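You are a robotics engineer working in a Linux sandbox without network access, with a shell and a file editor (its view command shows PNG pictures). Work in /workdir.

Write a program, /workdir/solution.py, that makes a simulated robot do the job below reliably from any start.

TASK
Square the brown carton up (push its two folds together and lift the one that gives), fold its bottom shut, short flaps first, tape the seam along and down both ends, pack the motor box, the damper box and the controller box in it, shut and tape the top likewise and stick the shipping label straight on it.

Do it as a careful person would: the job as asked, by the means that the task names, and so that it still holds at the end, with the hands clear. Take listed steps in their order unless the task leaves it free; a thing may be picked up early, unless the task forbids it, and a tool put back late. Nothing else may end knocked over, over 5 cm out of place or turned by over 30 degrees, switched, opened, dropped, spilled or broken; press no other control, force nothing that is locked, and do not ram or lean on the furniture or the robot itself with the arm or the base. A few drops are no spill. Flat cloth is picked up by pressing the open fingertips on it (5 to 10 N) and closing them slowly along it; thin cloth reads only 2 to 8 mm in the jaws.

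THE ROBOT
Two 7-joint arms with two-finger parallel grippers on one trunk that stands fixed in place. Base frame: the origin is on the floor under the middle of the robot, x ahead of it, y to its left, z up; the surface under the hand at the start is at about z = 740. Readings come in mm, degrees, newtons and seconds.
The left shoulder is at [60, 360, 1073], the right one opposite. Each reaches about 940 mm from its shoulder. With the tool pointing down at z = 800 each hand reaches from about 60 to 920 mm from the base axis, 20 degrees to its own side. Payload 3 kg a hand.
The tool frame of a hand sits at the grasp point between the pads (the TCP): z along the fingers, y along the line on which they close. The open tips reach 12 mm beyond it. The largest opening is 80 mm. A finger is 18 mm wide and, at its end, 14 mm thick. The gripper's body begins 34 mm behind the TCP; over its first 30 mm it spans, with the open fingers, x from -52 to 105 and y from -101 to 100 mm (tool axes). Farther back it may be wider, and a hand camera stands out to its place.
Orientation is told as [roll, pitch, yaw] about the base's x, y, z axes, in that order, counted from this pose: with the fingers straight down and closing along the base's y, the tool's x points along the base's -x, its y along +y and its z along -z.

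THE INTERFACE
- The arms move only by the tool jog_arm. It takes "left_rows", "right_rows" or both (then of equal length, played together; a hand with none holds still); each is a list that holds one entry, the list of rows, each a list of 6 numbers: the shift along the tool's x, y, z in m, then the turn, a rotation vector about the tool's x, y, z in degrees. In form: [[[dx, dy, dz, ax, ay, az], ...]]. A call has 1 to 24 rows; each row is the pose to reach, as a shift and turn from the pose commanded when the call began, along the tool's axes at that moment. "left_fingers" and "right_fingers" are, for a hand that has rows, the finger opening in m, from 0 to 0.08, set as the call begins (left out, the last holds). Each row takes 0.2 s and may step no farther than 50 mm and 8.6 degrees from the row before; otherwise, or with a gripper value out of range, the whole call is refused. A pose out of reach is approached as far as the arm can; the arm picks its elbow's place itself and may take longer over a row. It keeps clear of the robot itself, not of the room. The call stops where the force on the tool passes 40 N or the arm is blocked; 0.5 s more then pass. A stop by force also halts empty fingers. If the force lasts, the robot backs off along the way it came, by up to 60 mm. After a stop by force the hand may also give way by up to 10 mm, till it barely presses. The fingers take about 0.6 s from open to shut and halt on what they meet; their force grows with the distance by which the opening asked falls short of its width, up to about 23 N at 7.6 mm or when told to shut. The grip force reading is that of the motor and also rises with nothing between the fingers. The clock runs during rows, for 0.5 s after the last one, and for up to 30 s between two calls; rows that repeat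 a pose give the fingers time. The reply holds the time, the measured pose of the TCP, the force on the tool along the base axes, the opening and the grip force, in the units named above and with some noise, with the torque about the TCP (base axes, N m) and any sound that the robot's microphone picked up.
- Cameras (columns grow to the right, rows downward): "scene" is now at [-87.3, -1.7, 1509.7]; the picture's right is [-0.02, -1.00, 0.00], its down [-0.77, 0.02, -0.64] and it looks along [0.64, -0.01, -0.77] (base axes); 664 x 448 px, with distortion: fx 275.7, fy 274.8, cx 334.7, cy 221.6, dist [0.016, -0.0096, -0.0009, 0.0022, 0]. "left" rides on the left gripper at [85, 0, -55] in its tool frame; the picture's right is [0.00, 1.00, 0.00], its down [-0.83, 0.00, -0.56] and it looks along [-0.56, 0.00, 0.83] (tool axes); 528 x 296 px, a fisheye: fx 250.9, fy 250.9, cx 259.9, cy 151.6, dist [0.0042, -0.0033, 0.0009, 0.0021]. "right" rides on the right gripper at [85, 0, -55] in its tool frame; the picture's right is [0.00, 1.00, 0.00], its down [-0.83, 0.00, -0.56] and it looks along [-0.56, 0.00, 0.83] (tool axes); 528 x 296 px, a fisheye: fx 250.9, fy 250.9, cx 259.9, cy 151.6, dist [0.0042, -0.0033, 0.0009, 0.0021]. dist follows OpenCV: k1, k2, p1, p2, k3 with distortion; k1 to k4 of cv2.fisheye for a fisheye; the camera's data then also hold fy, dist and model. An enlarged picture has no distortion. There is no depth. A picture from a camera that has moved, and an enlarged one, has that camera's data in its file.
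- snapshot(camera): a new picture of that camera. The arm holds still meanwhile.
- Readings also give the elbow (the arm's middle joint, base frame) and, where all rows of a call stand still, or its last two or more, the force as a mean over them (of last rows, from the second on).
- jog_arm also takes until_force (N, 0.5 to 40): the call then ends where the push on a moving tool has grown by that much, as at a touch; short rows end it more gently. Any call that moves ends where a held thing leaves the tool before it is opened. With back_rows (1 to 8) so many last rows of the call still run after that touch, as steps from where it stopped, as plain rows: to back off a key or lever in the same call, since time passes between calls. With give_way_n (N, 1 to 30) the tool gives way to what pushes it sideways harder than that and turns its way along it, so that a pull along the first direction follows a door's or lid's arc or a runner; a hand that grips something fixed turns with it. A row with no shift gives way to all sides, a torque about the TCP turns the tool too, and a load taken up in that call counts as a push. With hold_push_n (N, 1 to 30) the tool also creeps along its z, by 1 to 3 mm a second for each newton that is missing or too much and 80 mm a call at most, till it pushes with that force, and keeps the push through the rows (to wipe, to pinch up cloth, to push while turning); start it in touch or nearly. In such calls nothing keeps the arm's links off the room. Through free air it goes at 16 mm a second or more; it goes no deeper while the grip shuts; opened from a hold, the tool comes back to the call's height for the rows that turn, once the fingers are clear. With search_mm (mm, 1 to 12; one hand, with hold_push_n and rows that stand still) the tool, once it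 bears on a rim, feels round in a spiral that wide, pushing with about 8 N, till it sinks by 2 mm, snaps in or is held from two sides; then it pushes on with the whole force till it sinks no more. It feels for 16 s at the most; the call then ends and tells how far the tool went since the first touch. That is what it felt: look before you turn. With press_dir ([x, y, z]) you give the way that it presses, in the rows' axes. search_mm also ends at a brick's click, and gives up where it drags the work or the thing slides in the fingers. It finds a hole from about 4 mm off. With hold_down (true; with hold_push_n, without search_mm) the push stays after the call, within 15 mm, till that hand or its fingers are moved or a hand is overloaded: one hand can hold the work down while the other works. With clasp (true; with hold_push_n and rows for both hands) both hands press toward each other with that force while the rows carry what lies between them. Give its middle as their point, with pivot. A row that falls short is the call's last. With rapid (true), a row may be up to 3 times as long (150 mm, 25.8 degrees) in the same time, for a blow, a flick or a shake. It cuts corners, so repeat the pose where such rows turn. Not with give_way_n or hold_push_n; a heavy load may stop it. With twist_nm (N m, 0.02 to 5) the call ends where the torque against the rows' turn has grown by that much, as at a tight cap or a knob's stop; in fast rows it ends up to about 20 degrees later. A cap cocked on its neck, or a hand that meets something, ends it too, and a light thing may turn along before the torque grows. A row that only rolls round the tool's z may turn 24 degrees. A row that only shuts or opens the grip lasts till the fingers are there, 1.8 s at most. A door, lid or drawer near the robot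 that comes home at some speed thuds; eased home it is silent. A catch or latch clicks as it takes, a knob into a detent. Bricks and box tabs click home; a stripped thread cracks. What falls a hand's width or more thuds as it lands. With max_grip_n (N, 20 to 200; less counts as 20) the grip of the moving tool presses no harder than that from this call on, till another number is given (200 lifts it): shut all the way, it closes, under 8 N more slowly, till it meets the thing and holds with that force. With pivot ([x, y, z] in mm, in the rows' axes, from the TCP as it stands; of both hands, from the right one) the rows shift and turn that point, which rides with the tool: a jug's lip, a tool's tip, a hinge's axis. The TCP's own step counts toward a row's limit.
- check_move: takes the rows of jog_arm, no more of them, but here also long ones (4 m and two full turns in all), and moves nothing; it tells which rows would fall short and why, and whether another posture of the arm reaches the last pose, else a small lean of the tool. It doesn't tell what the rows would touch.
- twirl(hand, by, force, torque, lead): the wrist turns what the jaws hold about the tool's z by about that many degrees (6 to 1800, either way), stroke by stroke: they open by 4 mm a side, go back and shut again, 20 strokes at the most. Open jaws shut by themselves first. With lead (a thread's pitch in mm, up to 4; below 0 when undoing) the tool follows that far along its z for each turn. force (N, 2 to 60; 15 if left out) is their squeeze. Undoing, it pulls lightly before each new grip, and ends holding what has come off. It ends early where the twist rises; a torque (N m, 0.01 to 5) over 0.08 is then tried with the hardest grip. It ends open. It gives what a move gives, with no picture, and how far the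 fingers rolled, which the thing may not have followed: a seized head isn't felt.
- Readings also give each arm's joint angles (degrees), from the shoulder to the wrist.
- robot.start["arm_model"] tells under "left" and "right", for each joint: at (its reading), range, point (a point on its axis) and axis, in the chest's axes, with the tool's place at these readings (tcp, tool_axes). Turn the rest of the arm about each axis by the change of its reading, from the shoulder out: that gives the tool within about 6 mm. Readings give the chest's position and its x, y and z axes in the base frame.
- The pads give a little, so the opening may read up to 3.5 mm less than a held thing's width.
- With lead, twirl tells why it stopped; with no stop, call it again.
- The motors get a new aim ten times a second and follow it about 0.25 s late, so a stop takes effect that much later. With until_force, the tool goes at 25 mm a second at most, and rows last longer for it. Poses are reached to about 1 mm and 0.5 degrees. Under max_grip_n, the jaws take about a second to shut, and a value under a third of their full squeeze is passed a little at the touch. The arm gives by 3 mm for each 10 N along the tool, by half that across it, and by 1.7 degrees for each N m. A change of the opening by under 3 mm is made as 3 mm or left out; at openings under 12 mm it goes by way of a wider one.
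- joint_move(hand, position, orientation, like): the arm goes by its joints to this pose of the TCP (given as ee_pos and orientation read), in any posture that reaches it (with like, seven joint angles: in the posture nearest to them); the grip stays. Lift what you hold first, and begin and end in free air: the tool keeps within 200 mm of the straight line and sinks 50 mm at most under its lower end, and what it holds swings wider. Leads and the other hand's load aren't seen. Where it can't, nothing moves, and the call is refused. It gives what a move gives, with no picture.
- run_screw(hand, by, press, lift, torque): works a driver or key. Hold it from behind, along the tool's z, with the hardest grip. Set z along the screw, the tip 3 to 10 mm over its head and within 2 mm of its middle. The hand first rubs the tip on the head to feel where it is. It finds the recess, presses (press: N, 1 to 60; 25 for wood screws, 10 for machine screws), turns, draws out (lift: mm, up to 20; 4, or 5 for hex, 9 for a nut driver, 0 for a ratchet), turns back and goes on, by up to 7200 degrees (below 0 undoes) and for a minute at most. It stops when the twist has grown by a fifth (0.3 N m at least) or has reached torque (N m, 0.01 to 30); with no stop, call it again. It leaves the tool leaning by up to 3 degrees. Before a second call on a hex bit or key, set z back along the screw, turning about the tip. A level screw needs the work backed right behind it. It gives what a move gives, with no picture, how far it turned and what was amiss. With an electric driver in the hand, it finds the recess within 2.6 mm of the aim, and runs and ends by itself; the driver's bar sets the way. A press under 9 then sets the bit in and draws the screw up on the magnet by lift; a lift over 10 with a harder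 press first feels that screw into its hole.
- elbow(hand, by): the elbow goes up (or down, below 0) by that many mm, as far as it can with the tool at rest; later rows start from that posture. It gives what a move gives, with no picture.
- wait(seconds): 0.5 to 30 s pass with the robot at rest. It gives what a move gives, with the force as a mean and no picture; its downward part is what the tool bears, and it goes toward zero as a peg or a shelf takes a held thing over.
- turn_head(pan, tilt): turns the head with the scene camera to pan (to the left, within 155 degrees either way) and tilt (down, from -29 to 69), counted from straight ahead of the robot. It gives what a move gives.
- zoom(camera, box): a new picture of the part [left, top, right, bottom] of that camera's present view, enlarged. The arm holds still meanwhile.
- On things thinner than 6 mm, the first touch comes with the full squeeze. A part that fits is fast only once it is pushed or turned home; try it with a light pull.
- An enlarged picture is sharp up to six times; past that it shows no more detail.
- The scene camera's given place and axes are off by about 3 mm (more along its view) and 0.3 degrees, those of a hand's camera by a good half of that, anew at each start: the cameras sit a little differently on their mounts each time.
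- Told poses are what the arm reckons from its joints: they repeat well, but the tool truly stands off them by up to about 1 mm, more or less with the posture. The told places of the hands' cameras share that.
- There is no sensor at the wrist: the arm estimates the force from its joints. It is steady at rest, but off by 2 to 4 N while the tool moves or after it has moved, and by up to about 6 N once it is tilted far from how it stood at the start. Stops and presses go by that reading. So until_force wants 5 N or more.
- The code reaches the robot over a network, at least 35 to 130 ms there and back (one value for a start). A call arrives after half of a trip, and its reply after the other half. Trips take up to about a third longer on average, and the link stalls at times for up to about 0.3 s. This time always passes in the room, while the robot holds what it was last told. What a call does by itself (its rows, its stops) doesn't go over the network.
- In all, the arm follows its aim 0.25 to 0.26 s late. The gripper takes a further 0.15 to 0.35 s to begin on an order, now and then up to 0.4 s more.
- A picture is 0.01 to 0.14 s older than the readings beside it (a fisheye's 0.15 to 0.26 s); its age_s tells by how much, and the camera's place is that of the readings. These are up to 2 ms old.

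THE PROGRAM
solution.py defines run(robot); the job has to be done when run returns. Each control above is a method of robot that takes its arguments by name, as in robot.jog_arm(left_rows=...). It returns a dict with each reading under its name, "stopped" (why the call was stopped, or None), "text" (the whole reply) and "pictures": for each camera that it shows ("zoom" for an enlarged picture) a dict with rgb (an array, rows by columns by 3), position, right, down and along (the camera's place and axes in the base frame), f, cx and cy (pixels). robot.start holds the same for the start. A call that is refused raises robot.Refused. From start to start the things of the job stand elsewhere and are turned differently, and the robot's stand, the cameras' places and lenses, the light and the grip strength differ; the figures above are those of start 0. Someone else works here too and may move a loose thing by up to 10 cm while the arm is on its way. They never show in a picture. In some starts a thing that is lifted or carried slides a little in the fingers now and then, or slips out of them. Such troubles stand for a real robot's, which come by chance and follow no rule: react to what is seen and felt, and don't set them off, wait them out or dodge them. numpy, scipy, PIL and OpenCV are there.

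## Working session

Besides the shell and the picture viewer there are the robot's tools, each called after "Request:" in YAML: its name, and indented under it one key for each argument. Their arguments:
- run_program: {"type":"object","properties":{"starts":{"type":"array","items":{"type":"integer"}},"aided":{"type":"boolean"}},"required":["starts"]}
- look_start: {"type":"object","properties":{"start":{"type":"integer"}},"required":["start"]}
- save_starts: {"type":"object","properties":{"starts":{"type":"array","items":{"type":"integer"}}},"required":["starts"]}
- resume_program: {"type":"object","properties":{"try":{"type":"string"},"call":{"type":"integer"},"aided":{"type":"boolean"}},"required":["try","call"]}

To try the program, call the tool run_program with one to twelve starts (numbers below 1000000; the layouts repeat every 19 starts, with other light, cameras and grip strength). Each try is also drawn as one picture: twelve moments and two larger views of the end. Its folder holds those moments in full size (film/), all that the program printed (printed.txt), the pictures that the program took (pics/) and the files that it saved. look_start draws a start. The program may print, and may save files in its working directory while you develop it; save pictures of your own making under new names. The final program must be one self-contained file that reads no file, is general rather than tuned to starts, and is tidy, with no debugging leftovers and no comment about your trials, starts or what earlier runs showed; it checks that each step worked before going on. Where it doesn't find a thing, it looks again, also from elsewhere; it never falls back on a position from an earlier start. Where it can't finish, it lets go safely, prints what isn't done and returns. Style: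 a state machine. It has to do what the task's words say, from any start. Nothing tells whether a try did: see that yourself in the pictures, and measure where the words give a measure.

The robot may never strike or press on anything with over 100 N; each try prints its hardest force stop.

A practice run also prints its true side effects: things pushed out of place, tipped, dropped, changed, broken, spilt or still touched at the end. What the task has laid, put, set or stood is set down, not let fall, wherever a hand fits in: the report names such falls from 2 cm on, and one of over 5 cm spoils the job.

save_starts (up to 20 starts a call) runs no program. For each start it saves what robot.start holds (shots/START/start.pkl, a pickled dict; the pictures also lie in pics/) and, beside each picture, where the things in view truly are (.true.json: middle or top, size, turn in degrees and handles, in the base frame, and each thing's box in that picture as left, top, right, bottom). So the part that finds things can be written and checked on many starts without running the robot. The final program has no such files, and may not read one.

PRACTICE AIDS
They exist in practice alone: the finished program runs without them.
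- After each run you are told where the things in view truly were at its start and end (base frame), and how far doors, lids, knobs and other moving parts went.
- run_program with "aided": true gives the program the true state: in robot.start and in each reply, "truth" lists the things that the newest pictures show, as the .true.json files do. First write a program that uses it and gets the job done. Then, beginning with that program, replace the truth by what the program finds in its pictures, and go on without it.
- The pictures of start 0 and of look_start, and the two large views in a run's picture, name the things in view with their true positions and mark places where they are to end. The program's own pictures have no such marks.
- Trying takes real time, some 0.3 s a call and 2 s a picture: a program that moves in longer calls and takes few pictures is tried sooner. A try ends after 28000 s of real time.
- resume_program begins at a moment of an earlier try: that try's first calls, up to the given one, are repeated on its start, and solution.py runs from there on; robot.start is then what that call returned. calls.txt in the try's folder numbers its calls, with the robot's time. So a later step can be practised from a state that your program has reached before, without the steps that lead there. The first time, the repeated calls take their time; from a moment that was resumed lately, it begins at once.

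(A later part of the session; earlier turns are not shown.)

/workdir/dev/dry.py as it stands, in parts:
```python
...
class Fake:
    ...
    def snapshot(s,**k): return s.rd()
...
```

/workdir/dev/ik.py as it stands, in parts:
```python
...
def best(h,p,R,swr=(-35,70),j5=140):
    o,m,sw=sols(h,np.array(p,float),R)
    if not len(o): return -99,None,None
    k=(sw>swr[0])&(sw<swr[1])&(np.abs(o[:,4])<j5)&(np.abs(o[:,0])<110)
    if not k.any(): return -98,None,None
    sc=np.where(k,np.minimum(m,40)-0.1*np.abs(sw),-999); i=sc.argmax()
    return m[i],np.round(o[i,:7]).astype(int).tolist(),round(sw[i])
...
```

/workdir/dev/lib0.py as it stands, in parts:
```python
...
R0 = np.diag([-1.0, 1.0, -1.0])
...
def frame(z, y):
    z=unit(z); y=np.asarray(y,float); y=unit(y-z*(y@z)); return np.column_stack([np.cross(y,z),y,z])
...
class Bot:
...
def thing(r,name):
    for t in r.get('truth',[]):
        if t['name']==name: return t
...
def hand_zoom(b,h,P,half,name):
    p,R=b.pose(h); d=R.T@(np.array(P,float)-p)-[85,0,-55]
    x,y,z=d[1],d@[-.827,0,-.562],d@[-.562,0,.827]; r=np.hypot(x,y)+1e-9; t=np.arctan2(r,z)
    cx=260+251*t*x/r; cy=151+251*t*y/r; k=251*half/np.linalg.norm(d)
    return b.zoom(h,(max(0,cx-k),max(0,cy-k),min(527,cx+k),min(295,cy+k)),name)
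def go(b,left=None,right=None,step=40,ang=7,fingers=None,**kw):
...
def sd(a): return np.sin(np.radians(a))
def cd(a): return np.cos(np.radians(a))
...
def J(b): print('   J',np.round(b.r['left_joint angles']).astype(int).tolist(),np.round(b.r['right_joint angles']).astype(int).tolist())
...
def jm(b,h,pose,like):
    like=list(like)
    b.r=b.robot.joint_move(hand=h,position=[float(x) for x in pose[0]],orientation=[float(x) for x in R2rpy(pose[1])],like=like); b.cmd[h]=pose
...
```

```bash
cd /workdir; cat dev/ik.py dev/dry.py dev/t.py; cat tmp/lab.py tmp/lays.py
```

```text
import numpy as np
LIM=np.array([[-164,164],[-99,99],[-164,164],[6,174],[-164,164],[-33,179],[-209,119.]])
def Rz(a):
    c,s,o=np.cos(a),np.sin(a),np.zeros_like(a); return np.moveaxis(np.array([[c,-s,o],[s,c,o],[o,o,o+1]]),[0,1],[-2,-1])
def Ry(a):
    c,s,o=np.cos(a),np.sin(a),np.zeros_like(a); return np.moveaxis(np.array([[c,o,s],[o,o+1,o],[-s,o,c]]),[0,1],[-2,-1])
MIR=np.diag([1,-1,1.]); SH=np.array([60,-360,1073.])
def wrap(a): return (a+np.pi)%(2*np.pi)-np.pi
def sols(h,p,R,dq=1.5):
    if h=='left': p=MIR@p; R=MIR@R@MIR
    q7=np.radians(np.arange(-209,119,dq)); R6=R@Rz(-q7); W=p-R6@np.array([-88,0,207.]); D=SH-W; d=np.linalg.norm(D,axis=1)
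    a,b=np.hypot(82.5,316),np.hypot(82.5,384)
    with np.errstate(invalid='ignore'):
        q4=np.arccos((d*d-a*a-b*b)/(2*a*b))+np.arctan2(82.5,316)+np.arctan2(82.5,384)
        s4=Ry(-q4)@np.array([-82.5,0,-316])-np.array([-82.5,0,384]); s6=np.einsum('nji,nj->ni',R6,D)
        out=[]
        for sg in (1,-1):
            q6=wrap(np.arctan2(-s6[:,0],s6[:,2])+sg*np.arccos(s4[:,2]/np.hypot(s6[:,0],s6[:,2])))
            t=np.einsum('nij,nj->ni',Ry(q6),s6); q5=wrap(np.arctan2(s4[:,1],s4[:,0])-np.arctan2(t[:,1],t[:,0]))
            R3=R6@Ry(-q6)@Rz(-q5)@Ry(-q4); E=SH+R3@np.array([82.5,0,316])
            for s2 in (1,-1):
                q2=s2*np.arccos(R3[:,2,2]); q1=np.arctan2(s2*R3[:,1,2],s2*R3[:,0,2]); q3=np.arctan2(s2*R3[:,2,1],-s2*R3[:,2,0])
                out.append(np.column_stack([np.degrees(np.column_stack([q1,q2,q3,q4,q5,q6,q7])),E,W]))
    o=np.vstack(out); o=o[~np.isnan(o).any(1)]
    m=np.minimum(o[:,:7]-LIM[:,0],LIM[:,1]-o[:,:7]); m[:,3]=np.minimum(m[:,3],(o[:,3]-27)*.7)
    ax=o[:,10:13]-SH; ax/=np.linalg.norm(ax,axis=1)[:,None]; e=o[:,7:10]-SH; e-=ax*(e*ax).sum(1)[:,None]
    up=np.array([0,0,1.])-ax*ax[:,2:3]; side=np.cross(ax,up); sw=np.degrees(np.arctan2((e*side).sum(1),(e*up).sum(1)))
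    return o,m.min(1),sw   # sw>0: elbow outward
def best(h,p,R,swr=(-35,70),j5=140):
    o,m,sw=sols(h,np.array(p,float),R)
    if not len(o): return -99,None,None
    k=(sw>swr[0])&(sw<swr[1])&(np.abs(o[:,4])<j5)&(np.abs(o[:,0])<110)
    if not k.any(): return -98,None,None
    sc=np.where(k,np.minimum(m,40)-0.1*np.abs(sw),-999); i=sc.argmax()
    return m[i],np.round(o[i,:7]).astype(int).tolist(),round(sw[i])
def rep(h,W,tag='',v=False):
    r=[best(h,*w) for w in W]
    print(tag,h[0],' '.join(f'{x[0]:.0f}/{x[2]}' for x in r))
    if v:
        for x in r: print('      ',x[1])
def _R(ax,a):
    a=np.radians(np.array([a],float)); return (Rz(a) if ax=='z' else Ry(a))[0]
def fk(h,q):
    """q in right-arm convention (as best() gives). link points"""
    R3=_R('z',q[0])@_R('y',q[1])@_R('z',q[2]); E=SH+R3@np.array([82.5,0,316]); U=SH+R3@np.array([0,0,250.])
    R4=R3@_R('y',q[3]); F=E+R4@np.array([-82.5,0,100]); W=E+R4@np.array([-82.5,0,384])
    R6=R4@_R('z',q[4])@_R('y',q[5]); A=W+R6@np.array([-88,0,-30]); B=W+R6@np.array([-88,0,100]); T=W+R6@np.array([-88,0,207]); R=R6@_R('z',q[6])
    H1=T+R@np.array([0,75,-65]); H2=T+R@np.array([0,-75,-65]); C=T+R@np.array([90,0,-62])
    P=dict(S=SH,U=U,E=E,F=F,W=W,A=A,B=B,T=T,H1=H1,H2=H2,C=C)
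    return {k:(MIR@v if h=='left' else v) for k,v in P.items()}
CAPS=[('S','U',65),('U','E',65),('E','F',65),('F','W',60),('W','A',50),('A','B',48),('H1','H2',33),('B','T',15),('B','C',18)]
def segd(a,b,c,d):
    t=np.linspace(0,1,12)[:,None]; return np.linalg.norm((a+(b-a)*t)[:,None]-(c+(d-c)*t)[None],axis=2).min()
def gap(ql,qr):
    L,R=fk('left',ql),fk('right',qr)
    return min((round(segd(L[a],L[b],R[c],R[d])-r-s),a+b,c+d) for a,b,r in CAPS for c,d,s in CAPS)
def mirq(q): return [-q[0],q[1],-q[2],q[3],-q[4],q[5],-q[6]]
import sys,pickle,importlib.util,numpy as np
sys.path.insert(0,'/workdir/dev')
from lib0 import rpy2R,R2rpy,Rot,R0
import ik
def box(x,y,z,n=3): return [(a,b,c) for a in np.linspace(*x,2) for b in np.linspace(*y,n) for c in np.linspace(*z,2)]
HAND=np.array(box((-20,20),(-101,101),(-34,-70),9)+box((-30,30),(-90,90),(-70,-100),7)+box((-52,-30),(-13,13),(-45,-85),2)+[(x,y,z) for y in(-14,14) for x,z in((75,-58),(95,-45),(110,-65),(88,-80))]+[(48*np.cos(a),48*np.sin(a),z) for a in np.arange(0,6.28,.785) for z in(-110,-160,-210,-260)])
class Fake:
    class Refused(Exception): pass
    def __init__(s,start,left=None,right=None):
        s.start=pickle.load(open(f'/workdir/shots/{start}/start.pkl','rb')); s.n=0; s.q={}
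        s.P={h:(np.array(s.start[h+'_ee_pos']),rpy2R(s.start[h+'_orientation'])) for h in('left','right')}; s.w={'left':80,'right':80}
    def rd(s):
        r={'clock':0,'stopped':None,'text':'clock','truth':[],'pictures':s.start['pictures']}
        for h,(p,R) in s.P.items():
            r.update({h+'_ee_pos':list(p),h+'_orientation':list(R2rpy(R)),h+'_wrist_force':[0,0,0],h+'_moment':[0,0,0],h+'_grip_width':s.w[h],h+'_joint angles':[0]*7,h+'_elbow':[0]*3})
        return r
    def jog_arm(s,**k):
        s.n+=1
        import traceback; ln=[f.lineno for f in traceback.extract_stack() if f.filename.endswith('t.py')]
        QS={}
        for h in('left','right'):
            if h+'_rows' not in k: QS[h]=[ik.best(h,*s.P[h])[1]]*24
            else:
                p,R=s.P[h]; ms=[];zs=[]
                for r in k[h+'_rows'][0]:
                    q=p+R@np.array(r[:3])*1000; Q=R@Rot.from_rotvec(np.radians(r[3:])).as_matrix()
                    ms.append(ik.best(h,q,Q)); zs.append((HAND@Q.T+q)[:,2].min())
                QS[h]=[m[1] for m in ms]
                s.P[h]=(q,Q); i=int(np.argmin([m[0] for m in ms]))
                qq=[s.q.get(h)]+QS[h]; s.q[h]=QS[h][-1]
                jj=[(int(np.abs(np.array(a)-c)[3:].max()),k,a,c) for k,(a,c) in enumerate(zip(qq,qq[1:])) if a and c]
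                if jj and max(jj)[0]>35: print(f'DRY line {ln} {h} JUMP',max(jj))
                q6=[(a[5],k) for k,a in enumerate(QS[h]) if a]
                if q6 and min(q6)[0]<22: print(f'DRY line {ln} {h} q6',min(q6))
                if ms[i][0]<18 or min(zs)<765: print(f'DRY line {ln} {h} margin {ms[i][0]:.0f} row {i+1}/{len(ms)} {ms[i][1]} sw {ms[i][2]} zmin {min(zs):.0f}')
        G=[(ik.gap(a,c),i) for i,(a,c) in enumerate(zip(QS['left'],QS['right'])) if a and c]
        if G and min(G)[0][0]<105: print(f'DRY line {ln} gap',min(G))
        return s.rd()
    def joint_move(s,hand,position,orientation,like=None):
        s.P[hand]=(np.array(position),rpy2R(orientation)); s.q[hand]=None; return s.rd()
    def snapshot(s,**k): return s.rd()
    def wait(s,**k): return s.rd()
    def zoom(s,**k): return {'pictures':{'zoom':s.start['pictures']['scene']}}
if __name__=='__main__':
    g={}; exec(compile(open('/workdir/dev/lib0.py').read(),'lib0','exec'),g)
    for k in('st','FF','J','sz','hand_zoom'): g[k]=lambda *a,**k:{'truth':[]}
    g['Bot'].show=g['Bot'].snap=lambda *a,**k:None
    exec(compile(open('/workdir/dev/t.py').read(),'t.py','exec'),g); g['run'](Fake(int(sys.argv[1])))
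def run(robot):
    np.set_printoptions(suppress=True)
    b=Bot(robot)
    Lc=np.array([694,-22,815.]); f=np.array([cd(158),sd(158),0]); s=np.cross(Z,f)
    def lab(tag):
        r=robot.snapshot(camera='scene'); t=thing(r,'shipping label'); print(tag,t and (t['centre'],t['yaw'],t['tilt'],t['size']),b.r['left_grip_width'],b.r['left_wrist_force'])
    p=38; z=-f*cd(p)-Z*sd(p); R=frame(z,Z)
    print(R[:,0])
    T=Lc+48*f
    jm(b,'left',(T+60*f+150*Z,R),[20,40,20,100,100,20,-100]); J(b)
    go(b,right=[b.look('right',T-230*Y+20*X+60*Z,T,Z+Y*0)]) if 0 else None
    go(b,left=[(T+50*f,R)],fingers={'left':34}); J(b); go(b,left=[(T,R)],step=8); lab('at'); hand_zoom(b,'left',T-20*f,70,'a')
    go(b,left=[(T,R)]*4,fingers={'left':0}); lab('shut'); hand_zoom(b,'left',T-20*f,70,'b')
    go(b,left=[(T+25*Z,R)],step=5); lab('up'); hand_zoom(b,'left',T-20*f+20*Z,70,'c')
    go(b,left=[(T+60*Z+10*f,R),(T+150*Z+30*f,R)],step=10); lab('up2'); hand_zoom(b,'left',T+130*Z,90,'d'); J(b)
import sys; sys.path.insert(0,'/workdir/dev'); sys.path.insert(0,'/workdir/tmp')
from lib0 import *; import ik, lays
for n in range(19):
    t=lays.T(n).get('label feeder')
    if not t: continue
    f=np.array([cd(t['yaw']-90),sd(t['yaw']-90),0]); T=np.array([*t['centre'][:2],815])+74*f
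    s=f"{n:2d} {T[0]:.0f},{T[1]:.0f},{t['yaw']:.0f}"
    for h in('left','right'):
      s+=' ||'
      for p in (38,50,62):
        o=[ik.best(h,T,frame(-f*cd(p)-Z*sd(p),sg*Z),swr=(-45,70),j5=150) for sg in(1,-1)]
        s+=' |'+' '.join(f"{x[0]:3.0f}/{x[1][5] if x[1] else 0:3d}" for x in o)
    print(s)
import json,numpy as np,cv2,pickle
def T(n):
    d={}
    import glob
    for f in glob.glob(f'/workdir/shots/{n}/pics/000_*.true.json'):
        for t in json.load(open(f))['things']: d.setdefault(t['name'],t)
    return d
if __name__=='__main__':
  for n in range(19):
    d=T(n); c=d.get('landing cloth'); o=np.array(c['centre'][:2])-[495,389] if c else None
    s=f"{n:2d} off {np.round(o).astype(int) if o is not None else None} "
    for k in ('brown carton','motor box','damper box','controller box','label feeder','tape gun'):
        t=d.get(k); s+=f"| {k[:3]} "+(f"{t['centre'][0]:.0f},{t['centre'][1]:.0f},{t['yaw']:.0f} " if t else '? ')
    print(s)
  print(list(T(0).keys()))
```

```bash
cd /workdir; for r in 016_start5 017_start5 027_start5; do echo == $r; sed -n '/^def run/,$p' runs/$r/solution.py; cat runs/$r/printed.txt | head -40; done; python tmp/lays.py
```

```text
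== 016_start5
def run(robot):
    b=Bot(robot)
    c=thing(robot.start,'brown carton'); C=np.array([*c['centre'][:2],740.]); u=np.array([cd(c['yaw']),sd(c['yaw']),0]); v=np.cross(Z,u)
    P=lambda a,z,w=0: C+a*u+z*Z+w*v
    def L(a,t,z=1.5):
        R=frame(-Z*cd(t)+u*sd(t),v); return at(P(a,z+18*sd(t)),R,[-9,0,12])
    def Rr(a,z,t=10):
        R=frame(-Z*cd(t)-u*sd(t),-u); return at(P(a,z),R,[0,-40,12])
    go(b,left=[L(-122,0,150),L(-122,0,20)],right=[Rr(275,150),Rr(275,20)],fingers={'left':60,'right':80})
    go(b,left=[L(-122,0),L(-111,0)],right=[Rr(275,3.5),Rr(262,3.5)],step=8); st(b,'touch')
    go(b,right=[Rr(232,3.5)],step=4); st(b,'push')
    def arc(th,pre,dz): return Rr(110+150*cd(th)-pre,3.5+150*sd(th)-5+dz-0)
    go(b,right=[arc(*a) for a in ((6,28,-3),(10,24,-2),(15,16,0),(20,12,0),(30,8,0))],step=6); st(b,30)
    go(b,left=[L(-113,10),L(-114,22)],right=[arc(45,4,-2),arc(60,0,-4)],step=10); st(b,60)
    go(b,right=[arc(70,-2,-6),arc(78,-3,-8)],step=6); st(b,78)
    go(b,left=[L(-140,22,10),L(-200,10,150)]); st(b,'left away')
    def top(th,t,pr=3):
        R=frame(-Z*cd(t)-u*sd(t),-u); return at(P(110+150*cd(th)+3-80*cd(10),7+150*sd(th)-pr),R,[0,40,12])
    go(b,right=[top(85,10),top(90,8)],step=6); st(b,90)
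    go(b,right=[top(100,0),top(110,-5)],step=6); st(b,110)
    go(b,right=[top(120,-5),top(130,-5)],step=6); st(b,130)
    go(b,right=[top(140,-5)],step=6); st(b,140)
    go(b,right=[top(a,-5,1) for a in (130,120,110,100)],step=6); st(b,100)
    p,R=b.cmd['right']; go(b,right=[(p+60*Z,R)],step=10); st(b,'rel')
    b.r=robot.wait(seconds=5); st(b,'later')
touch FL [1.1, 1.3, 1.1] FR [-2.4, -5.0, 10.1] C[605, -264, 742] yaw-85 tilt0 bBf=0 btf=0 bw=178 fBf=0 ftf=0 lBf=0 ltf=0 lw=2
push FL [-2.7, 22.1, 4.7] FR [1.1, -29.9, 0.4] C[604, -252, 743] yaw-85 tilt0 bBf=0 btf=0 bw=178 fBf=0 ftf=0 lBf=0 ltf=0 lw=2
30 FL [0.1, 10.0, -0.2] FR [0.4, -8.2, -0.4] C[604, -259, 743] yaw-85 tilt0 bBf=0 btf=0 bw=151 fBf=0 ftf=0 lBf=0 ltf=0 lw=29 rBf=-0
60 FL [0.5, -3.2, 1.8] FR [1.4, -8.5, 7.1] C[602, -263, 747] yaw-85 tilt3 bBf=0 btf=0 bw=120 fBf=0 ftf=0 lBf=0 ltf=0 lw=60 rBf=-0 rw=60
78 FL [-3.7, 0.3, 3.9] FR [-2.7, -13.7, 17.4] C[602, -263, 748] yaw-84 tilt3 bBf=0 btf=0 bw=104 fBf=0 ftf=0 lBf=0 ltf=0 lw=76 rBf=-0 rw=76
STOP stopped in row 3 (left hand): the force on the tool passed its limit at 40 N (the readings are from after the stop); the commanded pose is now the measured one
left away FL [-0.7, 0.5, 0.4] FR [0.6, 0.4, 2.0] C[597, -232, 742] yaw-85 tilt0 bBf=0 btf=0 bw=157 fBf=0 ftf=0 lBf=0 ltf=0 lw=23 rBf=-0
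NOTE ['stops so far: 1, the hardest at 40 N']
90 FL [-1.8, -2.2, 0.3] FR [0.4, -1.7, 0.0] C[597, -232, 742] yaw-85 tilt0 bBf=0 btf=0 bw=157 fBf=0 ftf=0 lBf=0 ltf=0 lw=23 rBf=-0
NOTE ['stops so far: 1, the hardest at 40 N']
110 FL [-1.8, -1.5, 1.5] FR [0.7, -0.5, 0.5] C[597, -232, 742] yaw-85 tilt0 bBf=0 btf=0 bw=157 fBf=0 ftf=0 lBf=0 ltf=0 lw=23 rBf=-0
NOTE ['stops so far: 1, the hardest at 40 N']
130 FL [-1.2, -1.2, 0.9] FR [-0.4, 0.5, 1.2] C[597, -232, 742] yaw-85 tilt0 bBf=0 btf=0 bw=157 fBf=0 ftf=0 lBf=0 ltf=0 lw=23 rBf=-0
NOTE ['stops so far: 1, the hardest at 40 N']
140 FL [-1.4, -1.2, 1.2] FR [0.5, -0.4, 1.1] C[597, -232, 742] yaw-85 tilt0 bBf=0 btf=0 bw=157 fBf=0 ftf=0 lBf=0 ltf=0 lw=23 rBf=-0
NOTE ['stops so far: 1, the hardest at 40 N']
100 FL [-1.5, -1.1, 1.7] FR [-0.7, 2.5, 0.8] C[597, -232, 742] yaw-85 tilt0 bBf=0 btf=0 bw=157 fBf=0 ftf=0 lBf=0 ltf=0 lw=23 rBf=-0
NOTE ['stops so far: 1, the hardest at 40 N']
rel FL [-1.0, -1.8, 1.5] FR [-1.2, 1.1, -0.9] C[597, -232, 742] yaw-85 tilt0 bBf=0 btf=0 bw=157 fBf=0 ftf=0 lBf=0 ltf=0 lw=23 rBf=-0
later FL [-1.2, -1.3, 1.7] FR [-1.3, 1.2, -0.9] C[597, -232, 742] yaw-85 tilt0 bBf=0 btf=0 bw=157 fBf=0 ftf=0 lBf=0 ltf=0 lw=23 rBf=-0
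== 017_start5
def run(robot):
    b=Bot(robot)
    c=dict(centre=[602,-263],yaw=-84.5); C=np.array([*c['centre'][:2],740.]); u=np.array([cd(c['yaw']),sd(c['yaw']),0]); v=np.cross(Z,u)
    P=lambda a,z,w=0: C+a*u+z*Z+w*v
    def L(a,t,z=1.5):
        R=frame(-Z*cd(t)+u*sd(t),v); return at(P(a,z+18*sd(t)),R,[-9,0,12])
    def Rr(a,z,t=10):
        R=frame(-Z*cd(t)-u*sd(t),-u); return at(P(a,z),R,[0,-40,12])
    go(b,left=[L(-125,22,20),L(-160,22,100),L(-230,10,200)]); st(b,'left away')
    def top(th,t,pr=3):
        R=frame(-Z*cd(t)-u*sd(t),-u); return at(P(110+150*cd(th)+3-80*cd(10),7+150*sd(th)-pr),R,[0,40,12])
    go(b,right=[top(85,10),top(90,8)],step=6); st(b,90)
    go(b,right=[top(100,0),top(110,-5)],step=6); st(b,110)
    go(b,right=[top(120,-5),top(130,-5)],step=6); st(b,130)
    go(b,right=[top(140,-5)],step=6); st(b,140)
    go(b,right=[top(a,-5,1) for a in (130,120,110,100)],step=6); st(b,100)
    p,R=b.cmd['right']; go(b,right=[(p+60*Z,R)],step=10); st(b,'rel')
    b.r=robot.wait(seconds=5); st(b,'later')
left away FL [-0.1, -2.2, -0.7] FR [-2.7, -7.2, 19.1] C[602, -263, 742] yaw-84 tilt0 bBf=0 btf=0 bw=106 fBf=0 ftf=0 lBf=0 ltf=0 lw=74 rBf=-0 rw=74
90 FL [-0.8, -1.9, -0.9] FR [-3.9, -4.2, 33.2] C[602, -263, 742] yaw-84 tilt0 bBf=0 btf=0 bw=89 fBf=0 ftf=0 lBf=0 ltf=0 lw=91 rBf=-0 rw=91
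110 FL [-0.8, -1.2, -0.4] FR [3.6, 1.7, 10.6] C[602, -263, 742] yaw-84 tilt0 bBf=0 btf=0 bw=68 fBf=0 ftf=0 lBf=0 ltf=0 lw=112 rBf=-0
130 FL [-1.0, -1.2, -0.2] FR [-1.1, -1.3, 2.9] C[600, -269, 744] yaw-86 tilt2 bBf=0 btf=-2 bw=45 fBf=2 ftf=0 ltf=6 lw=135 rBf=-0 rtf=-0 rw=135
STOP stopped in row 5 (right hand): the force on the tool passed its limit at 40 N (the readings are from after the stop); the commanded pose is now the measured one
140 FL [-0.5, -0.3, 0.2] FR [-2.6, -2.2, 4.8] C[597, -266, 743] yaw-88 tilt2 bBf=0 btf=-3 bw=45 fBf=2 ftf=0 ltf=7 lw=135 rBf=0 rtf=-0 rw=135
NOTE ['stops so far: 1, the hardest at 40 N']
100 FL [-0.4, -0.8, 0.3] FR [-2.9, 1.9, 6.9] C[593, -278, 743] yaw-89 tilt2 bBf=0 btf=-1 bw=80 fBf=1 ftf=2 lBf=0 ltf=2 lw=100 rBf=0 rw=100
NOTE ['stops so far: 1, the hardest at 40 N']
rel FL [-0.6, -0.3, 0.1] FR [0.8, 0.9, 0.3] C[593, -278, 742] yaw-89 tilt0 bBf=0 btf=-1 bw=96 ftf=1 lBf=0 ltf=2 lw=84 rBf=0 rw=84
later FL [-0.5, -0.4, 0.3] FR [0.7, 1.0, 0.4] C[593, -278, 742] yaw-89 tilt0 bBf=0 btf=-1 bw=96 ftf=1 lBf=0 ltf=2 lw=84 rBf=0 rw=84
== 027_start5
def run(robot):
    b=Bot(robot)
    C=np.array([593,-278,740.]); u=np.array([cd(-89),sd(-89),0]); v=np.cross(Z,u)
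    P=lambda a,z,w=0: C+a*u+z*Z+w*v
    go(b,right=[([500,-560,1100],R0)])
    RH=frame(v,Z); RV=frame(-Z,v)
    g=P(16.5,154.4,-105)
    go(b,left=[(P(-150,260,-150),RV),(P(-50,200,-170),frame(v-Z,v)),(g-50*v,RH)],fingers={'left':40}); J(b)
    go(b,left=[(g,RH)],step=15); go(b,left=[(g,RH)],fingers={'left':0}); st(b,'pinch')
    mid=RH.T@(P(8,78,0)-g)
    go(b,left=[at(P(8,170,0),RH,mid)],step=20); st(b,'up')
    E=np.array([530,-225,740.])
    T0=b.cmd['left'][0]; T1=at(E+185*Z,R0,mid)[0]
    W=[]
    for a in range(10,91,10):
        R=rot(Z,a*.99)@rot(u,-a)@RH; T=T0+(T1-T0)*a/90; T[2]=740+185-(R@mid)[2]; W.append((T,R))
    go(b,left=W+[at(E+150*Z,R0,mid)],step=30); r=st(b,'hang'); J(b)
    go(b,left=[at(E+127*Z,R0,mid)],step=5); st(b,'down')
    p,R=b.cmd['left']; go(b,left=[(p,R)],fingers={'left':40}); go(b,left=[(p+80*Z,R),([450,50,1100],R)]); r=st(b,'free')
    print([(t['name'][13:],t.get('centre')) for t in r['truth'] if 'carton' in t['name'] and 'flap' not in t['name']])
   J [73, 55, 2, 83, -103, 81, 48] [-5, -12, -18, 127, -4, 65, -21]
pinch FL [-0.6, -2.9, 1.4] FR [-0.6, -1.1, 0.1] C[593, -278, 742] yaw-89 tilt0 bBf=0 btf=-1 bw=96 fBf=1 lBf=0 ltf=2 lw=84 rBf=0 rw=84
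up FL [-0.1, -3.1, -0.7] FR [-0.7, -1.1, -0.1] C[589, -278, 831] yaw-88 tilt2 bBf=1 btf=-1 bw=96 fBf=1 lBf=0 ltf=2 lw=84 rBf=0 rw=84
hang FL [1.4, -1.2, -0.4] FR [-1.1, -1.4, 0.1] C[520, -298, 883] yaw0 tilt88 bBf=-2 btf=-1 bw=97 fBf=1 lBf=0 ltf=2 lw=83 rBf=0 rtf=-0 rw=83
   J [26, 33, 26, 86, -15, 64, 55] [-5, -12, -18, 127, -4, 65, -21]
down FL [0.1, 0.6, 2.2] FR [-1.1, -1.4, -0.1] C[518, -301, 867] yaw0 tilt90 bBf=-0 btf=-1 bw=98 fBf=1 lBf=0 ltf=2 lw=82 rBf=0 rtf=-0 rw=82
free FL [0.5, -1.6, 0.5] FR [-1.2, -2.0, -0.4] C[517, -300, 866] yaw1 tilt90 bBf=-0 btf=-1 bw=99 fBf=1 lBf=0 lw=81 rBf=0 rw=81
[('', [517.0, -300.0, 866.0]), ('inside', None), ('back wall', [538.0, -148.0, 866.0]), ('left wall', [416.0, -225.0, 866.0]), ('right wall', [640.0, -223.0, 866.0])]
 0 off [0 0] | bro 576,-64,-103 | mot 430,62,165 | dam 417,157,-59 | con 529,243,60 | lab 701,168,-53 | tap ? 
 1 off [0 0] | bro 431,-106,-86 | mot 466,61,-87 | dam 433,173,-52 | con 552,187,121 | lab 699,161,-73 | tap ? 
 2 off None | bro 423,-189,-91 | mot 383,-15,-86 | dam 543,-23,125 | con 412,149,49 | lab 621,100,-96 | tap ? 
 3 off [ 100 -150] | bro 587,-268,-88 | mot 621,96,25 | dam 525,32,79 | con 577,-67,75 | lab 780,37,-80 | tap ? 
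 4 off [50  0] | bro 579,-89,-70 | mot 551,87,-105 | dam 463,248,-79 | con 570,234,-155 | lab ? | tap ? 
 5 off [  50 -150] | bro 605,-264,-85 | mot 489,-48,121 | dam 478,47,40 | con 583,98,84 | lab 723,-40,-106 | tap ? 
 6 off [ 150 -150] | bro 763,-235,-91 | mot 605,-23,107 | dam 589,74,-15 | con 708,-13,90 | lab 858,-20,-96 | tap ? 
 7 off [ 0 50] | bro 513,-38,-84 | mot 549,139,103 | dam 426,315,-177 | con 436,162,-165 | lab ? | tap ? 
 8 off [ 150 -100] | bro 710,-211,-106 | mot 546,-1,170 | dam 595,153,38 | con 706,139,-164 | lab 857,67,-121 | tap ? 
 9 off [50  0] | bro 638,-94,-77 | mot 510,65,148 | dam 456,223,-165 | con 604,165,85 | lab 738,151,-97 | tap ? 
10 off [   0 -100] | bro 612,-234,-74 | mot 476,-3,-20 | dam 389,149,-12 | con 486,114,130 | lab 641,38,-87 | tap ? 
11 off [ 100 -100] | bro 595,-273,-94 | mot 498,40,14 | dam 607,142,-35 | con 580,-63,157 | lab 759,74,-83 | tap ? 
12 off [   0 -100] | bro ? | mot 392,-155,-166 | dam 426,98,-112 | con 551,109,107 | lab 688,92,-56 | tap ? 
13 off [ 100 -150] | bro ? | mot 486,-31,13 | dam 485,60,-35 | con 604,16,-109 | lab ? | tap ? 
14 off [ 150 -150] | bro 591,-304,-75 | mot 571,-37,-41 | dam 616,75,-177 | con 723,-76,121 | lab 820,71,-65 | tap ? 
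15 off [ 100 -100] | bro 723,-158,-93 | mot 499,-25,-103 | dam 505,152,55 | con 609,59,-87 | lab 793,58,-85 | tap ? 
16 off [ 50 -50] | bro 524,-113,-83 | mot 469,102,-123 | dam 526,216,89 | con 573,78,-50 | lab 729,36,-99 | tap ? 
17 off [ -50 -150] | bro 465,-240,-90 | mot 637,-131,-54 | dam 384,66,-169 | con 460,-72,76 | lab 616,5,-90 | tap ? 
18 off [-50   0] | bro 523,-67,-86 | mot 333,97,139 | dam 363,200,145 | con 476,135,-130 | lab 640,146,-54 | tap ? 
['brown carton', 'motor box', 'brown carton inside', 'damper box', 'controller box', 'shipping label', 'brown carton back wall', 'brown carton back bottom flap', 'brown carton back top flap', 'landing cloth', 'brown carton front bottom flap', 'brown carton left wall', 'brown carton left bottom flap', 'brown carton front top flap', 'brown carton left top flap', 'label feeder']
```

View /workdir/start0/pics/000_scene.png

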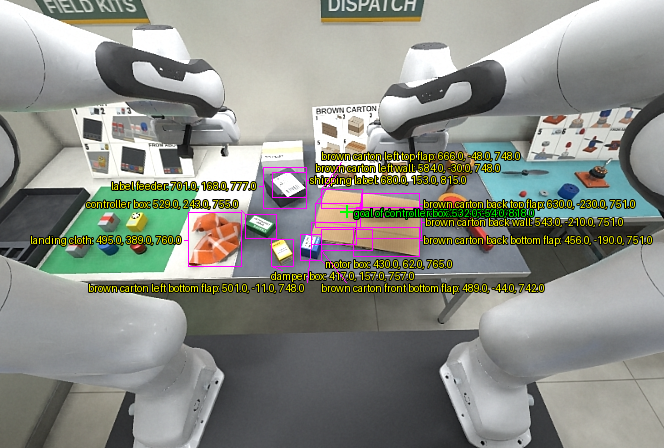

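```bash
cd /workdir; ls runs/056_start5 runs/057_start5 runs/055_start5 runs/056_start5/pics; cat runs/056_start5/printed.txt; sed -n '/^def run/,$p' runs/056_start5/solution.py; cat runs/057_start5/printed.txt; tail -5 runs/055_start5/calls.txt; cat tmp/mm.py tmp/ortho.py tmp/top.py; python tmp/lab.py
```

```text
runs/055_start5:
a.json
a.png
calls.txt
film
film.png
pics
printed.txt
solution.py

runs/056_start5:
a.json
a.png
b.json
b.png
c.json
c.png
calls.txt
d.json
d.png
film
film.png
pics
printed.txt
solution.py

runs/056_start5/pics:
372_zoom.json
372_zoom.png
374_zoom.json
374_zoom.png
375_left.json
375_left.png
378_zoom.json
378_zoom.png
380_scene.json
380_scene.png
381_zoom.json
381_zoom.png

runs/057_start5:
calls.txt
film
film.png
pics
printed.txt
solution.py
   J [-119, -57, 129, 67, 41, 86, -8] [4, 14, -39, 112, 10, 57, -50]
   J [-120, -28, 140, 127, 110, 48, -104] [4, 14, -39, 112, 10, 57, -50]
[{'name': 'shipping label', 'centre': [694.0, -22.0, 815.0], 'size': [76.0, 114.0, 0.0], 'yaw': -112.0, 'tilt': 0, 'foot_top_z': [814.0, 816.0]}, {'name': 'label feeder', 'centre': [718.0, -31.0, 777.0], 'size': [120.0, 118.0, 75.0], 'yaw': -112.0, 'tilt': 0, 'foot_top_z': [740.0, 815.0]}]
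   J [-121, 35, 145, 134, -20, 77, 34] [23, 31, -11, 101, 9, 45, -142]
def run(robot):
    np.set_printoptions(suppress=True)
    b=Bot(robot)
    M=np.array([589,-223,843.5]); a=15; e,n,W=axes(a)
    Lc=np.array([694,-22,815.]); f=np.array([cd(158),sd(158),0]); s=np.cross(Z,f)
    go(b,left=[b.look('left',Lc+40*f+190*Z+60*f,Lc+20*f,f)]); hand_zoom(b,'left',Lc+10*f,100,'a'); J(b)
    go(b,left=[b.look('left',Lc+230*f+30*Z-100*s,Lc+50*f,f+Z*0-Z)]); hand_zoom(b,'left',Lc+40*f,80,'b'); J(b)
    r=robot.snapshot(camera='left'); print([t for t in r['truth'] if 'label' in t['name']])
    go(b,left=[([450,250,1150],R0)])
    P=M+113*e-50*Z
    go(b,right=[([650,-450,1100],rot(Z,120)@R0),b.look('right',P+70*e-80*n+170*Z,P,e-n)]); hand_zoom(b,'right',P,90,'c'); J(b)
    go(b,right=[([600,-500,1150],rot(Z,70)@R0)]); sz(b,M-113*e-50*Z,90,'d')
[0.37460659 0.92718385 0.        ]
   J [26, 23, 17, 131, 41, -31, -119] [4, 14, -39, 112, 10, 57, -50]
SHORT ['left hand out of reach, approached as far as the arm can: row 2 (row 2: joint 6 at its end (1 is at the shoulder); short by 6.0 mm and 0.0 degrees)']
STOP None
 t 633.8 | l [598.1, 15.9, 896.5] [51.9, -0.1, -112.1] F[-2.1, -0.6, 1.2] w34.0 | r [563.9, -679.3, 1018.9] [-0.1, 0.0, 10.9] F[0.3, 0.8, 0.3] w59.8 
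   J [65, 36, -32, 132, 2, -33, -68] [4, 14, -39, 112, 10, 57, -50]
 FL [-2.1, -0.6, 1.2] FR [0.3, 0.8, 0.3] C[609, -297, 792] yaw-165 tilt90 btf=90 bw=91 ftf=90 ltf=90 lw=89 rtf=90 rw=89
303 625.9 s jog_arm
304 628.2 s jog_arm
305 628.3 s snapshot
306 628.3 s snapshot
307 628.4 s zoom
import sys
from PIL import Image, ImageDraw
out=sys.argv[1]; cols=int(sys.argv[2]); fs=sys.argv[3:]
ims=[Image.open(f).convert('RGB') for f in fs]
w=max(i.width for i in ims); h=max(i.height for i in ims)
rows=(len(ims)+cols-1)//cols
M=Image.new('RGB',(w*cols,h*rows))
for k,i in enumerate(ims):
    ImageDraw.Draw(i).text((3,3),fs[k].split('/')[-1],fill=(255,0,255))
    M.paste(i,((k%cols)*w,(k//cols)*h))
if M.width>1600: M=M.resize((1600,int(M.height*1600/M.width)),Image.LANCZOS)
M.save(out)
import sys,json,numpy as np,cv2
def proj(c,P):
    d=np.asarray(P,float)-np.array(c['position'])
    x,y,z=d@np.array(c['right']),d@np.array(c['down']),d@np.array(c['along'])
    m=c.get('model')
    if m=='fisheye':
        r=np.hypot(x,y)+1e-9; t=np.arctan2(r,z); k=c['dist']
        s=t*(1+k[0]*t**2+k[1]*t**4+k[2]*t**6+k[3]*t**8)/r; a,b=x*s,y*s
    else:
        a,b=x/z,y/z
        if m:
            k1,k2,p1,p2,k3=c['dist']; r2=a*a+b*b; s=1+k1*r2+k2*r2*r2+k3*r2**3
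            a,b=a*s+2*p1*a*b+p2*(r2+2*a*a), b*s+p1*(r2+2*b*b)+2*p2*a*b
    return np.stack([c['f']*a+c['cx'],c.get('fy',c['f'])*b+c['cy']],-1)
def ortho(name,O,ex,ey,xr,yr,sc=3,st=10):
    c=json.load(open(name+'.json')); im=cv2.imread(name+'.png')
    xs=np.arange(xr[0],xr[1],1/sc); ys=np.arange(yr[1],yr[0],-1/sc)
    X,Y=np.meshgrid(xs,ys)
    P=np.array(O,float)+X[...,None]*np.array(ex,float)+Y[...,None]*np.array(ey,float)
    q=proj(c,P).astype(np.float32)
    o=cv2.remap(im,q[...,0],q[...,1],cv2.INTER_CUBIC); g=o.copy()
    for x in range(int(np.ceil(xr[0]/st)*st),xr[1],st):
        px=int(round((x-xr[0])*sc)); cv2.line(g,(px,0),(px,g.shape[0]),(0,255,0) if x%(5*st) else (255,0,0),1)
        if x%(2*st)==0: cv2.putText(o,str(x),(px+1,10),0,.35,(255,255,255)); cv2.putText(g,str(x),(px+1,10),0,.35,(255,255,255))
    for y in range(int(np.ceil(yr[0]/st)*st),yr[1],st):
        py=int(round((yr[1]-y)*sc)); cv2.line(g,(0,py),(g.shape[1],py),(0,255,0) if y%(5*st) else (255,0,0),1)
        if y%(2*st)==0: cv2.putText(o,str(y),(0,py-1),0,.35,(255,255,255)); cv2.putText(g,str(y),(0,py-1),0,.35,(255,255,255))
    return cv2.addWeighted(o,.65,g,.35,0)
import sys; sys.path.insert(0,'/workdir/tmp')
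from ortho import *
ims=[]
for n in sys.argv[1:]:
    o=ortho(f'/workdir/shots/{n}/pics/000_scene',[0,0,740],[0,-1,0],[1,0,0],(-550,800),(250,1000),sc=0.58,st=50)
    cv2.putText(o,n,(20,40),0,1,(255,0,255),2); ims.append(o)
rows=[np.hstack(ims[i:i+2]) for i in range(0,len(ims),2)]
cv2.imwrite('/workdir/tmp/o.png',np.vstack(rows))
 0 642,123,-53 || | 60/ 46  60/ 46 | 60/ 37  60/ 37 | 60/ 30  48/ 30 || | 25/ 18  25/ 18 | 40/ 11  43/ 12 | 40/  9  41/  8
 1 628,139,-73 || | 51/ 35  51/ 35 | 55/ 22  55/ 22 | 49/ 16  40/ 16 || | 43/ 20  43/ 20 | 36/ 20  44/ 13 | 32/ 24  45/ 17
 2 547,108,-96 || | 22/ 36  22/ 36 | 37/ 28  37/ 28 | 41/  8  41/  8 || | 55/ 43  55/ 43 | 55/ 33  55/ 33 | 40/ 32  55/ 27
 3 707,24,-80 || | 49/ 34  49/ 34 | 48/ 25  46/ 25 | 48/ 23  30/ 42 || | 43/ 17  43/ 17 | 34/ 13  45/ 13 | 37/ 21  47/ 15
 5 652,-20,-106 || | 29/ 21  29/ 21 | 42/  9  42/  9 | 42/  9  40/  8 || | 55/ 37  55/ 37 | 55/ 27  55/ 27 | 40/ 37  54/ 25
 6 784,-12,-96 || | 33/ 16  33/ 16 | 38/  5  28/ 11 | 33/ 23  28/ 30 || | 36/ 31  36/ 31 | 30/ 30  39/ 11 | 14/ 46  34/ 27
 8 794,105,-121 || | 31/  1  38/ 12 | 39/  8  41/  8 | 43/ 13  43/ 13 || |-99/  0 -99/  0 |-99/  0 -99/  0 |-99/  0 -99/  0
 9 665,160,-97 || | 17/ 33  17/ 33 | 40/ 19  40/ 19 | 42/  9  43/ 10 || | 34/ 40  34/ 40 | 34/ 35  34/ 35 | 27/ 51  32/ 37
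10 567,34,-87 || | 47/ 35  47/ 35 | 54/ 22  54/ 22 | 47/ 14  40/ 14 || | 49/ 32  49/ 32 | 56/ 23  56/ 23 | 39/ 30  50/ 17
11 686,65,-83 || | 52/ 28  52/ 28 | 46/ 13  46/ 13 | 50/ 17  30/ 32 || | 44/ 23  44/ 23 | 38/ 21  44/ 16 | 28/ 25  45/ 19
12 627,51,-56 || | 57/ 46  57/ 46 | 57/ 41  57/ 41 | 58/ 33  48/ 33 || | 18/ 28  18/ 28 | 40/  7  41/  8 | 41/  8  40/  7
14 753,40,-65 || | 41/ 40  41/ 40 | 40/ 35  40/ 35 | 40/ 34  34/ 51 || | 34/ 16  34/ 16 | 37/  4  37/  5 | 38/ 16  39/ 14
15 719,52,-85 || | 49/ 26  49/ 26 | 48/ 21  45/ 21 | 49/ 18  26/ 23 || | 40/ 21  40/ 21 | 33/ 26  41/ 16 | 25/ 27  41/ 21
16 656,48,-99 || | 28/ 24  28/ 24 | 42/  9  42/  9 | 41/  8  41/  8 || | 49/ 39  49/ 39 | 49/ 30  49/ 30 | 36/ 48  49/ 26
17 542,5,-90 || | 47/ 36  47/ 36 | 53/ 24  53/ 24 | 48/ 15  42/ 15 || | 49/ 34  49/ 34 | 54/ 25  54/ 25 | 42/ 17  50/ 17
18 580,103,-54 || | 53/ 45  53/ 45 | 52/ 38  52/ 38 | 52/ 29  52/ 29 || | 18/ 28  18/ 28 | 41/  8  41/  8 | 41/  8  40/  7
```

```bash
cd /workdir; python tmp/mm.py tmp/m.png 2 runs/056_start5/a.png runs/056_start5/b.png runs/055_start5/a.png runs/056_start5/d.png
```

```text
(no output)
```

View /workdir/tmp/m.png

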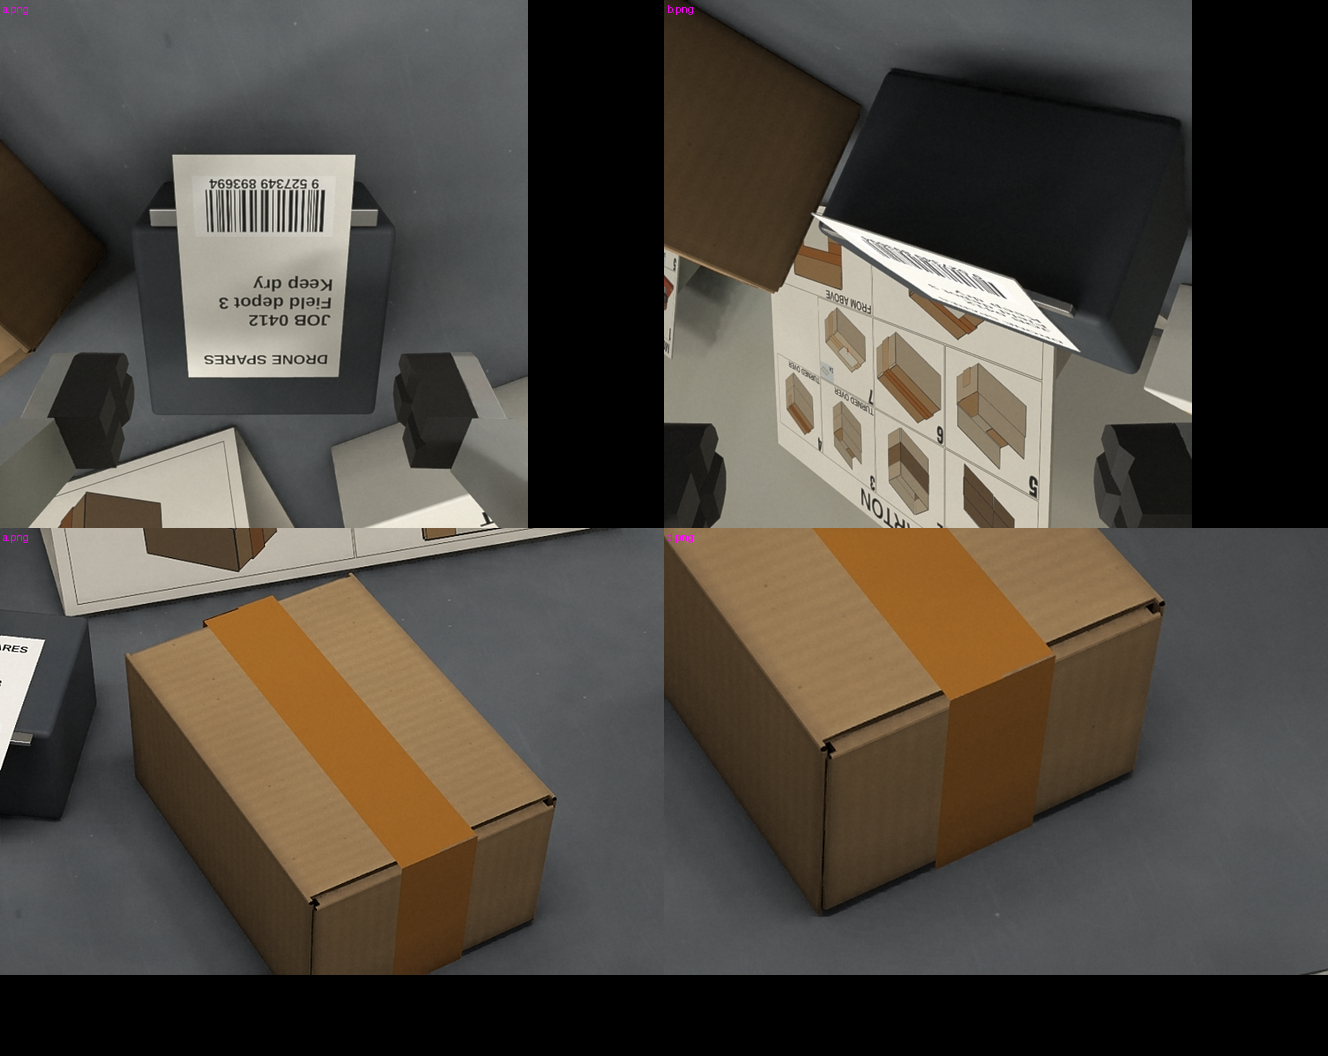

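```bash
cd /workdir; cat > dev/t.py <<'EOF'
def run(robot):
    np.set_printoptions(suppress=True)
    b=Bot(robot)
    Lc=np.array([694,-22,815.]); f=np.array([cd(158),sd(158),0]); s=np.cross(Z,f)
    def lab(tag):
        r=robot.snapshot(camera='scene'); t=thing(r,'shipping label'); print(tag,t and (t['centre'],t['yaw'],t['tilt'],t['size'],t['foot_top_z']),b.r['left_grip_width'],b.r['left_wrist_force'])
    p=40; z=-f*cd(p)-Z*sd(p); R=frame(z,-Z)
    T=Lc+48*f
    jm(b,'left',(T+60*f+150*Z,R),LIKE); J(b)
    go(b,left=[(T+50*f,R)],fingers={'left':34}); J(b); go(b,left=[(T,R)],step=8); lab('at'); hand_zoom(b,'left',T-20*f,70,'a'); J(b)
    go(b,left=[(T,R)]*4,fingers={'left':0}); lab('shut'); hand_zoom(b,'left',T-20*f,70,'b')
    go(b,left=[(T+25*Z,R)],step=5); lab('up'); hand_zoom(b,'left',T-20*f+20*Z,70,'c')
    go(b,left=[(T+60*Z+10*f,R),(T+150*Z+30*f,R)],step=10); lab('up2'); hand_zoom(b,'left',T+130*Z,90,'d'); J(b)
EOF
cat > tmp/q.py <<'EOF'
import sys; sys.path.insert(0,'/workdir/dev')
from lib0 import *; import ik
Lc=np.array([694,-22,815.]); f=np.array([cd(158),sd(158),0]);T=Lc+48*f
for p in (34,40,50):
  for sg in (1,-1):
    R=frame(-f*cd(p)-Z*sd(p),sg*Z)
    for h in ('left','right'):
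        print(p,sg,h,[ik.best(h,P,R,swr=(-60,80),j5=160) for P in (T+60*f+150*Z,T+50*f,T)])
EOF
python tmp/q.py
```

```text
34 1 left [(np.float64(30.504156553941726), [-30, 30, 62, 124, -133, 28, 28], 27), (np.float64(10.630771103976969), [-5, 42, 37, 117, -153, 35, 49], 24), (np.float64(13.533107053001714), [-1, 47, 33, 106, -150, 30, 44], 24)]
34 1 right [(np.float64(60.27832643794406), [42, 22, 3, 114, -79, 52, -146], 1), (np.float64(56.20203419823556), [43, 40, 0, 107, -89, 49, -131], 0), (np.float64(52.76161293960197), [35, 43, 5, 102, -93, 49, -134], 3)]
34 -1 left [(np.float64(30.504156553941726), [-30, 30, 62, 124, -133, 28, -152], 27), (np.float64(10.630771103976969), [-5, 42, 37, 117, -153, 35, -131], 24), (np.float64(13.533107053001714), [-1, 47, 33, 106, -150, 30, -136], 24)]
34 -1 right [(np.float64(60.27832643794406), [42, 22, 3, 114, -79, 52, 34], 1), (np.float64(56.20203419823556), [43, 40, 0, 107, -89, 49, 49], 0), (np.float64(52.76161293960197), [35, 43, 5, 102, -93, 49, 46], 3)]
40 1 left [(np.float64(40.021454511256024), [4, 18, 24, 119, -124, 11, 32], 7), (np.float64(20.183706998420888), [-10, 45, 42, 115, -144, 31, 36], 29), (np.float64(24.604649023540503), [-3, 48, 35, 104, -139, 25, 32], 25)]
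40 1 right [(np.float64(57.0), [40, 21, 3, 113, -72, 48, -152], 1), (np.float64(56.36419982843488), [49, 39, -9, 108, -80, 39, -137], -6), (np.float64(52.69039659210892), [39, 42, -3, 102, -83, 40, -140], -2)]
40 -1 left [(np.float64(40.021454511256024), [4, 18, 24, 119, -124, 11, -148], 7), (np.float64(20.183706998420888), [-10, 45, 42, 115, -144, 31, -144], 29), (np.float64(24.604649023540503), [-3, 48, 35, 104, -139, 25, -148], 25)]
40 -1 right [(np.float64(60.4634493337312), [40, 21, 3, 113, -72, 48, 28], 1), (np.float64(56.3641998284349), [49, 39, -9, 108, -80, 39, 43], -6), (np.float64(52.69039659210892), [39, 42, -3, 102, -83, 40, 40], -2)]
50 1 left [(np.float64(41.266597999032506), [3, 18, 24, 122, -85, 8, -6], 7), (np.float64(39.98738796096501), [5, 39, 24, 111, -124, 16, 26], 15), (np.float64(40.50704054366047), [17, 43, 10, 100, -113, 8, 20], 7)]
50 1 right [(np.float64(45.0), [40, 20, 1, 113, -58, 43, -164], 0), (np.float64(56.23198678473162), [38, 38, 1, 107, -73, 37, -148], 1), (np.float64(52.47250237950959), [32, 41, 3, 102, -73, 36, -152], 2)]
50 -1 left [(np.float64(41.01048238927947), [95, 33, -57, 122, 85, 8, 38], -27), (np.float64(39.98738796096501), [5, 39, 24, 111, -124, 16, -154], 15), (np.float64(40.50704054366042), [17, 43, 10, 100, -113, 8, -160], 7)]
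50 -1 right [(np.float64(60.031902243121884), [40, 20, 1, 113, -58, 43, 16], 0), (np.float64(56.23198678473162), [38, 38, 1, 107, -73, 37, 32], 1), (np.float64(52.47250237950959), [32, 41, 3, 102, -73, 36, 28], 2)]
```

```bash
cd /workdir; cat > dev/t.py <<'EOF'
def run(robot):
    np.set_printoptions(suppress=True)
    b=Bot(robot); h='right'
    Lc=np.array([694,-22,815.]); f=np.array([cd(158),sd(158),0]); s=np.cross(Z,f)
    def lab(tag):
        r=robot.snapshot(camera='scene'); t=thing(r,'shipping label'); print(tag,t and (t['centre'],t['yaw'],t['tilt'],t['size'],t['foot_top_z']),b.r[h+'_grip_width'],b.r[h+'_wrist_force'],b.r['text'].split('\n')[-1][:60])
    p=40; z=-f*cd(p)-Z*sd(p); R=frame(z,-Z)
    T=Lc+48*f
    jm(b,'left',([450,400,1100],R0),[0,-10,4,130,1,58,3])
    jm(b,h,(T+60*f+150*Z,R),[40, 21, 3, 113, -72, 48, 28]); J(b)
    go(b,right=[(T+50*f,R)],fingers={h:34}); J(b); go(b,right=[(T,R)],step=8); lab('at'); hand_zoom(b,h,T-20*f,70,'a'); J(b)
    go(b,right=[(T,R)]*4,fingers={h:0}); lab('shut'); hand_zoom(b,h,T-20*f,70,'b')
    go(b,right=[(T+25*Z,R)],step=5); lab('up'); hand_zoom(b,h,T-20*f+20*Z,70,'c')
    go(b,right=[(T+60*Z+10*f,R),(T+150*Z+30*f,R)],step=10); lab('up2'); hand_zoom(b,h,T+130*Z,90,'d'); J(b)
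EOF
cat dev/lib0.py dev/t.py > solution.py
```

```text
(no output)
```

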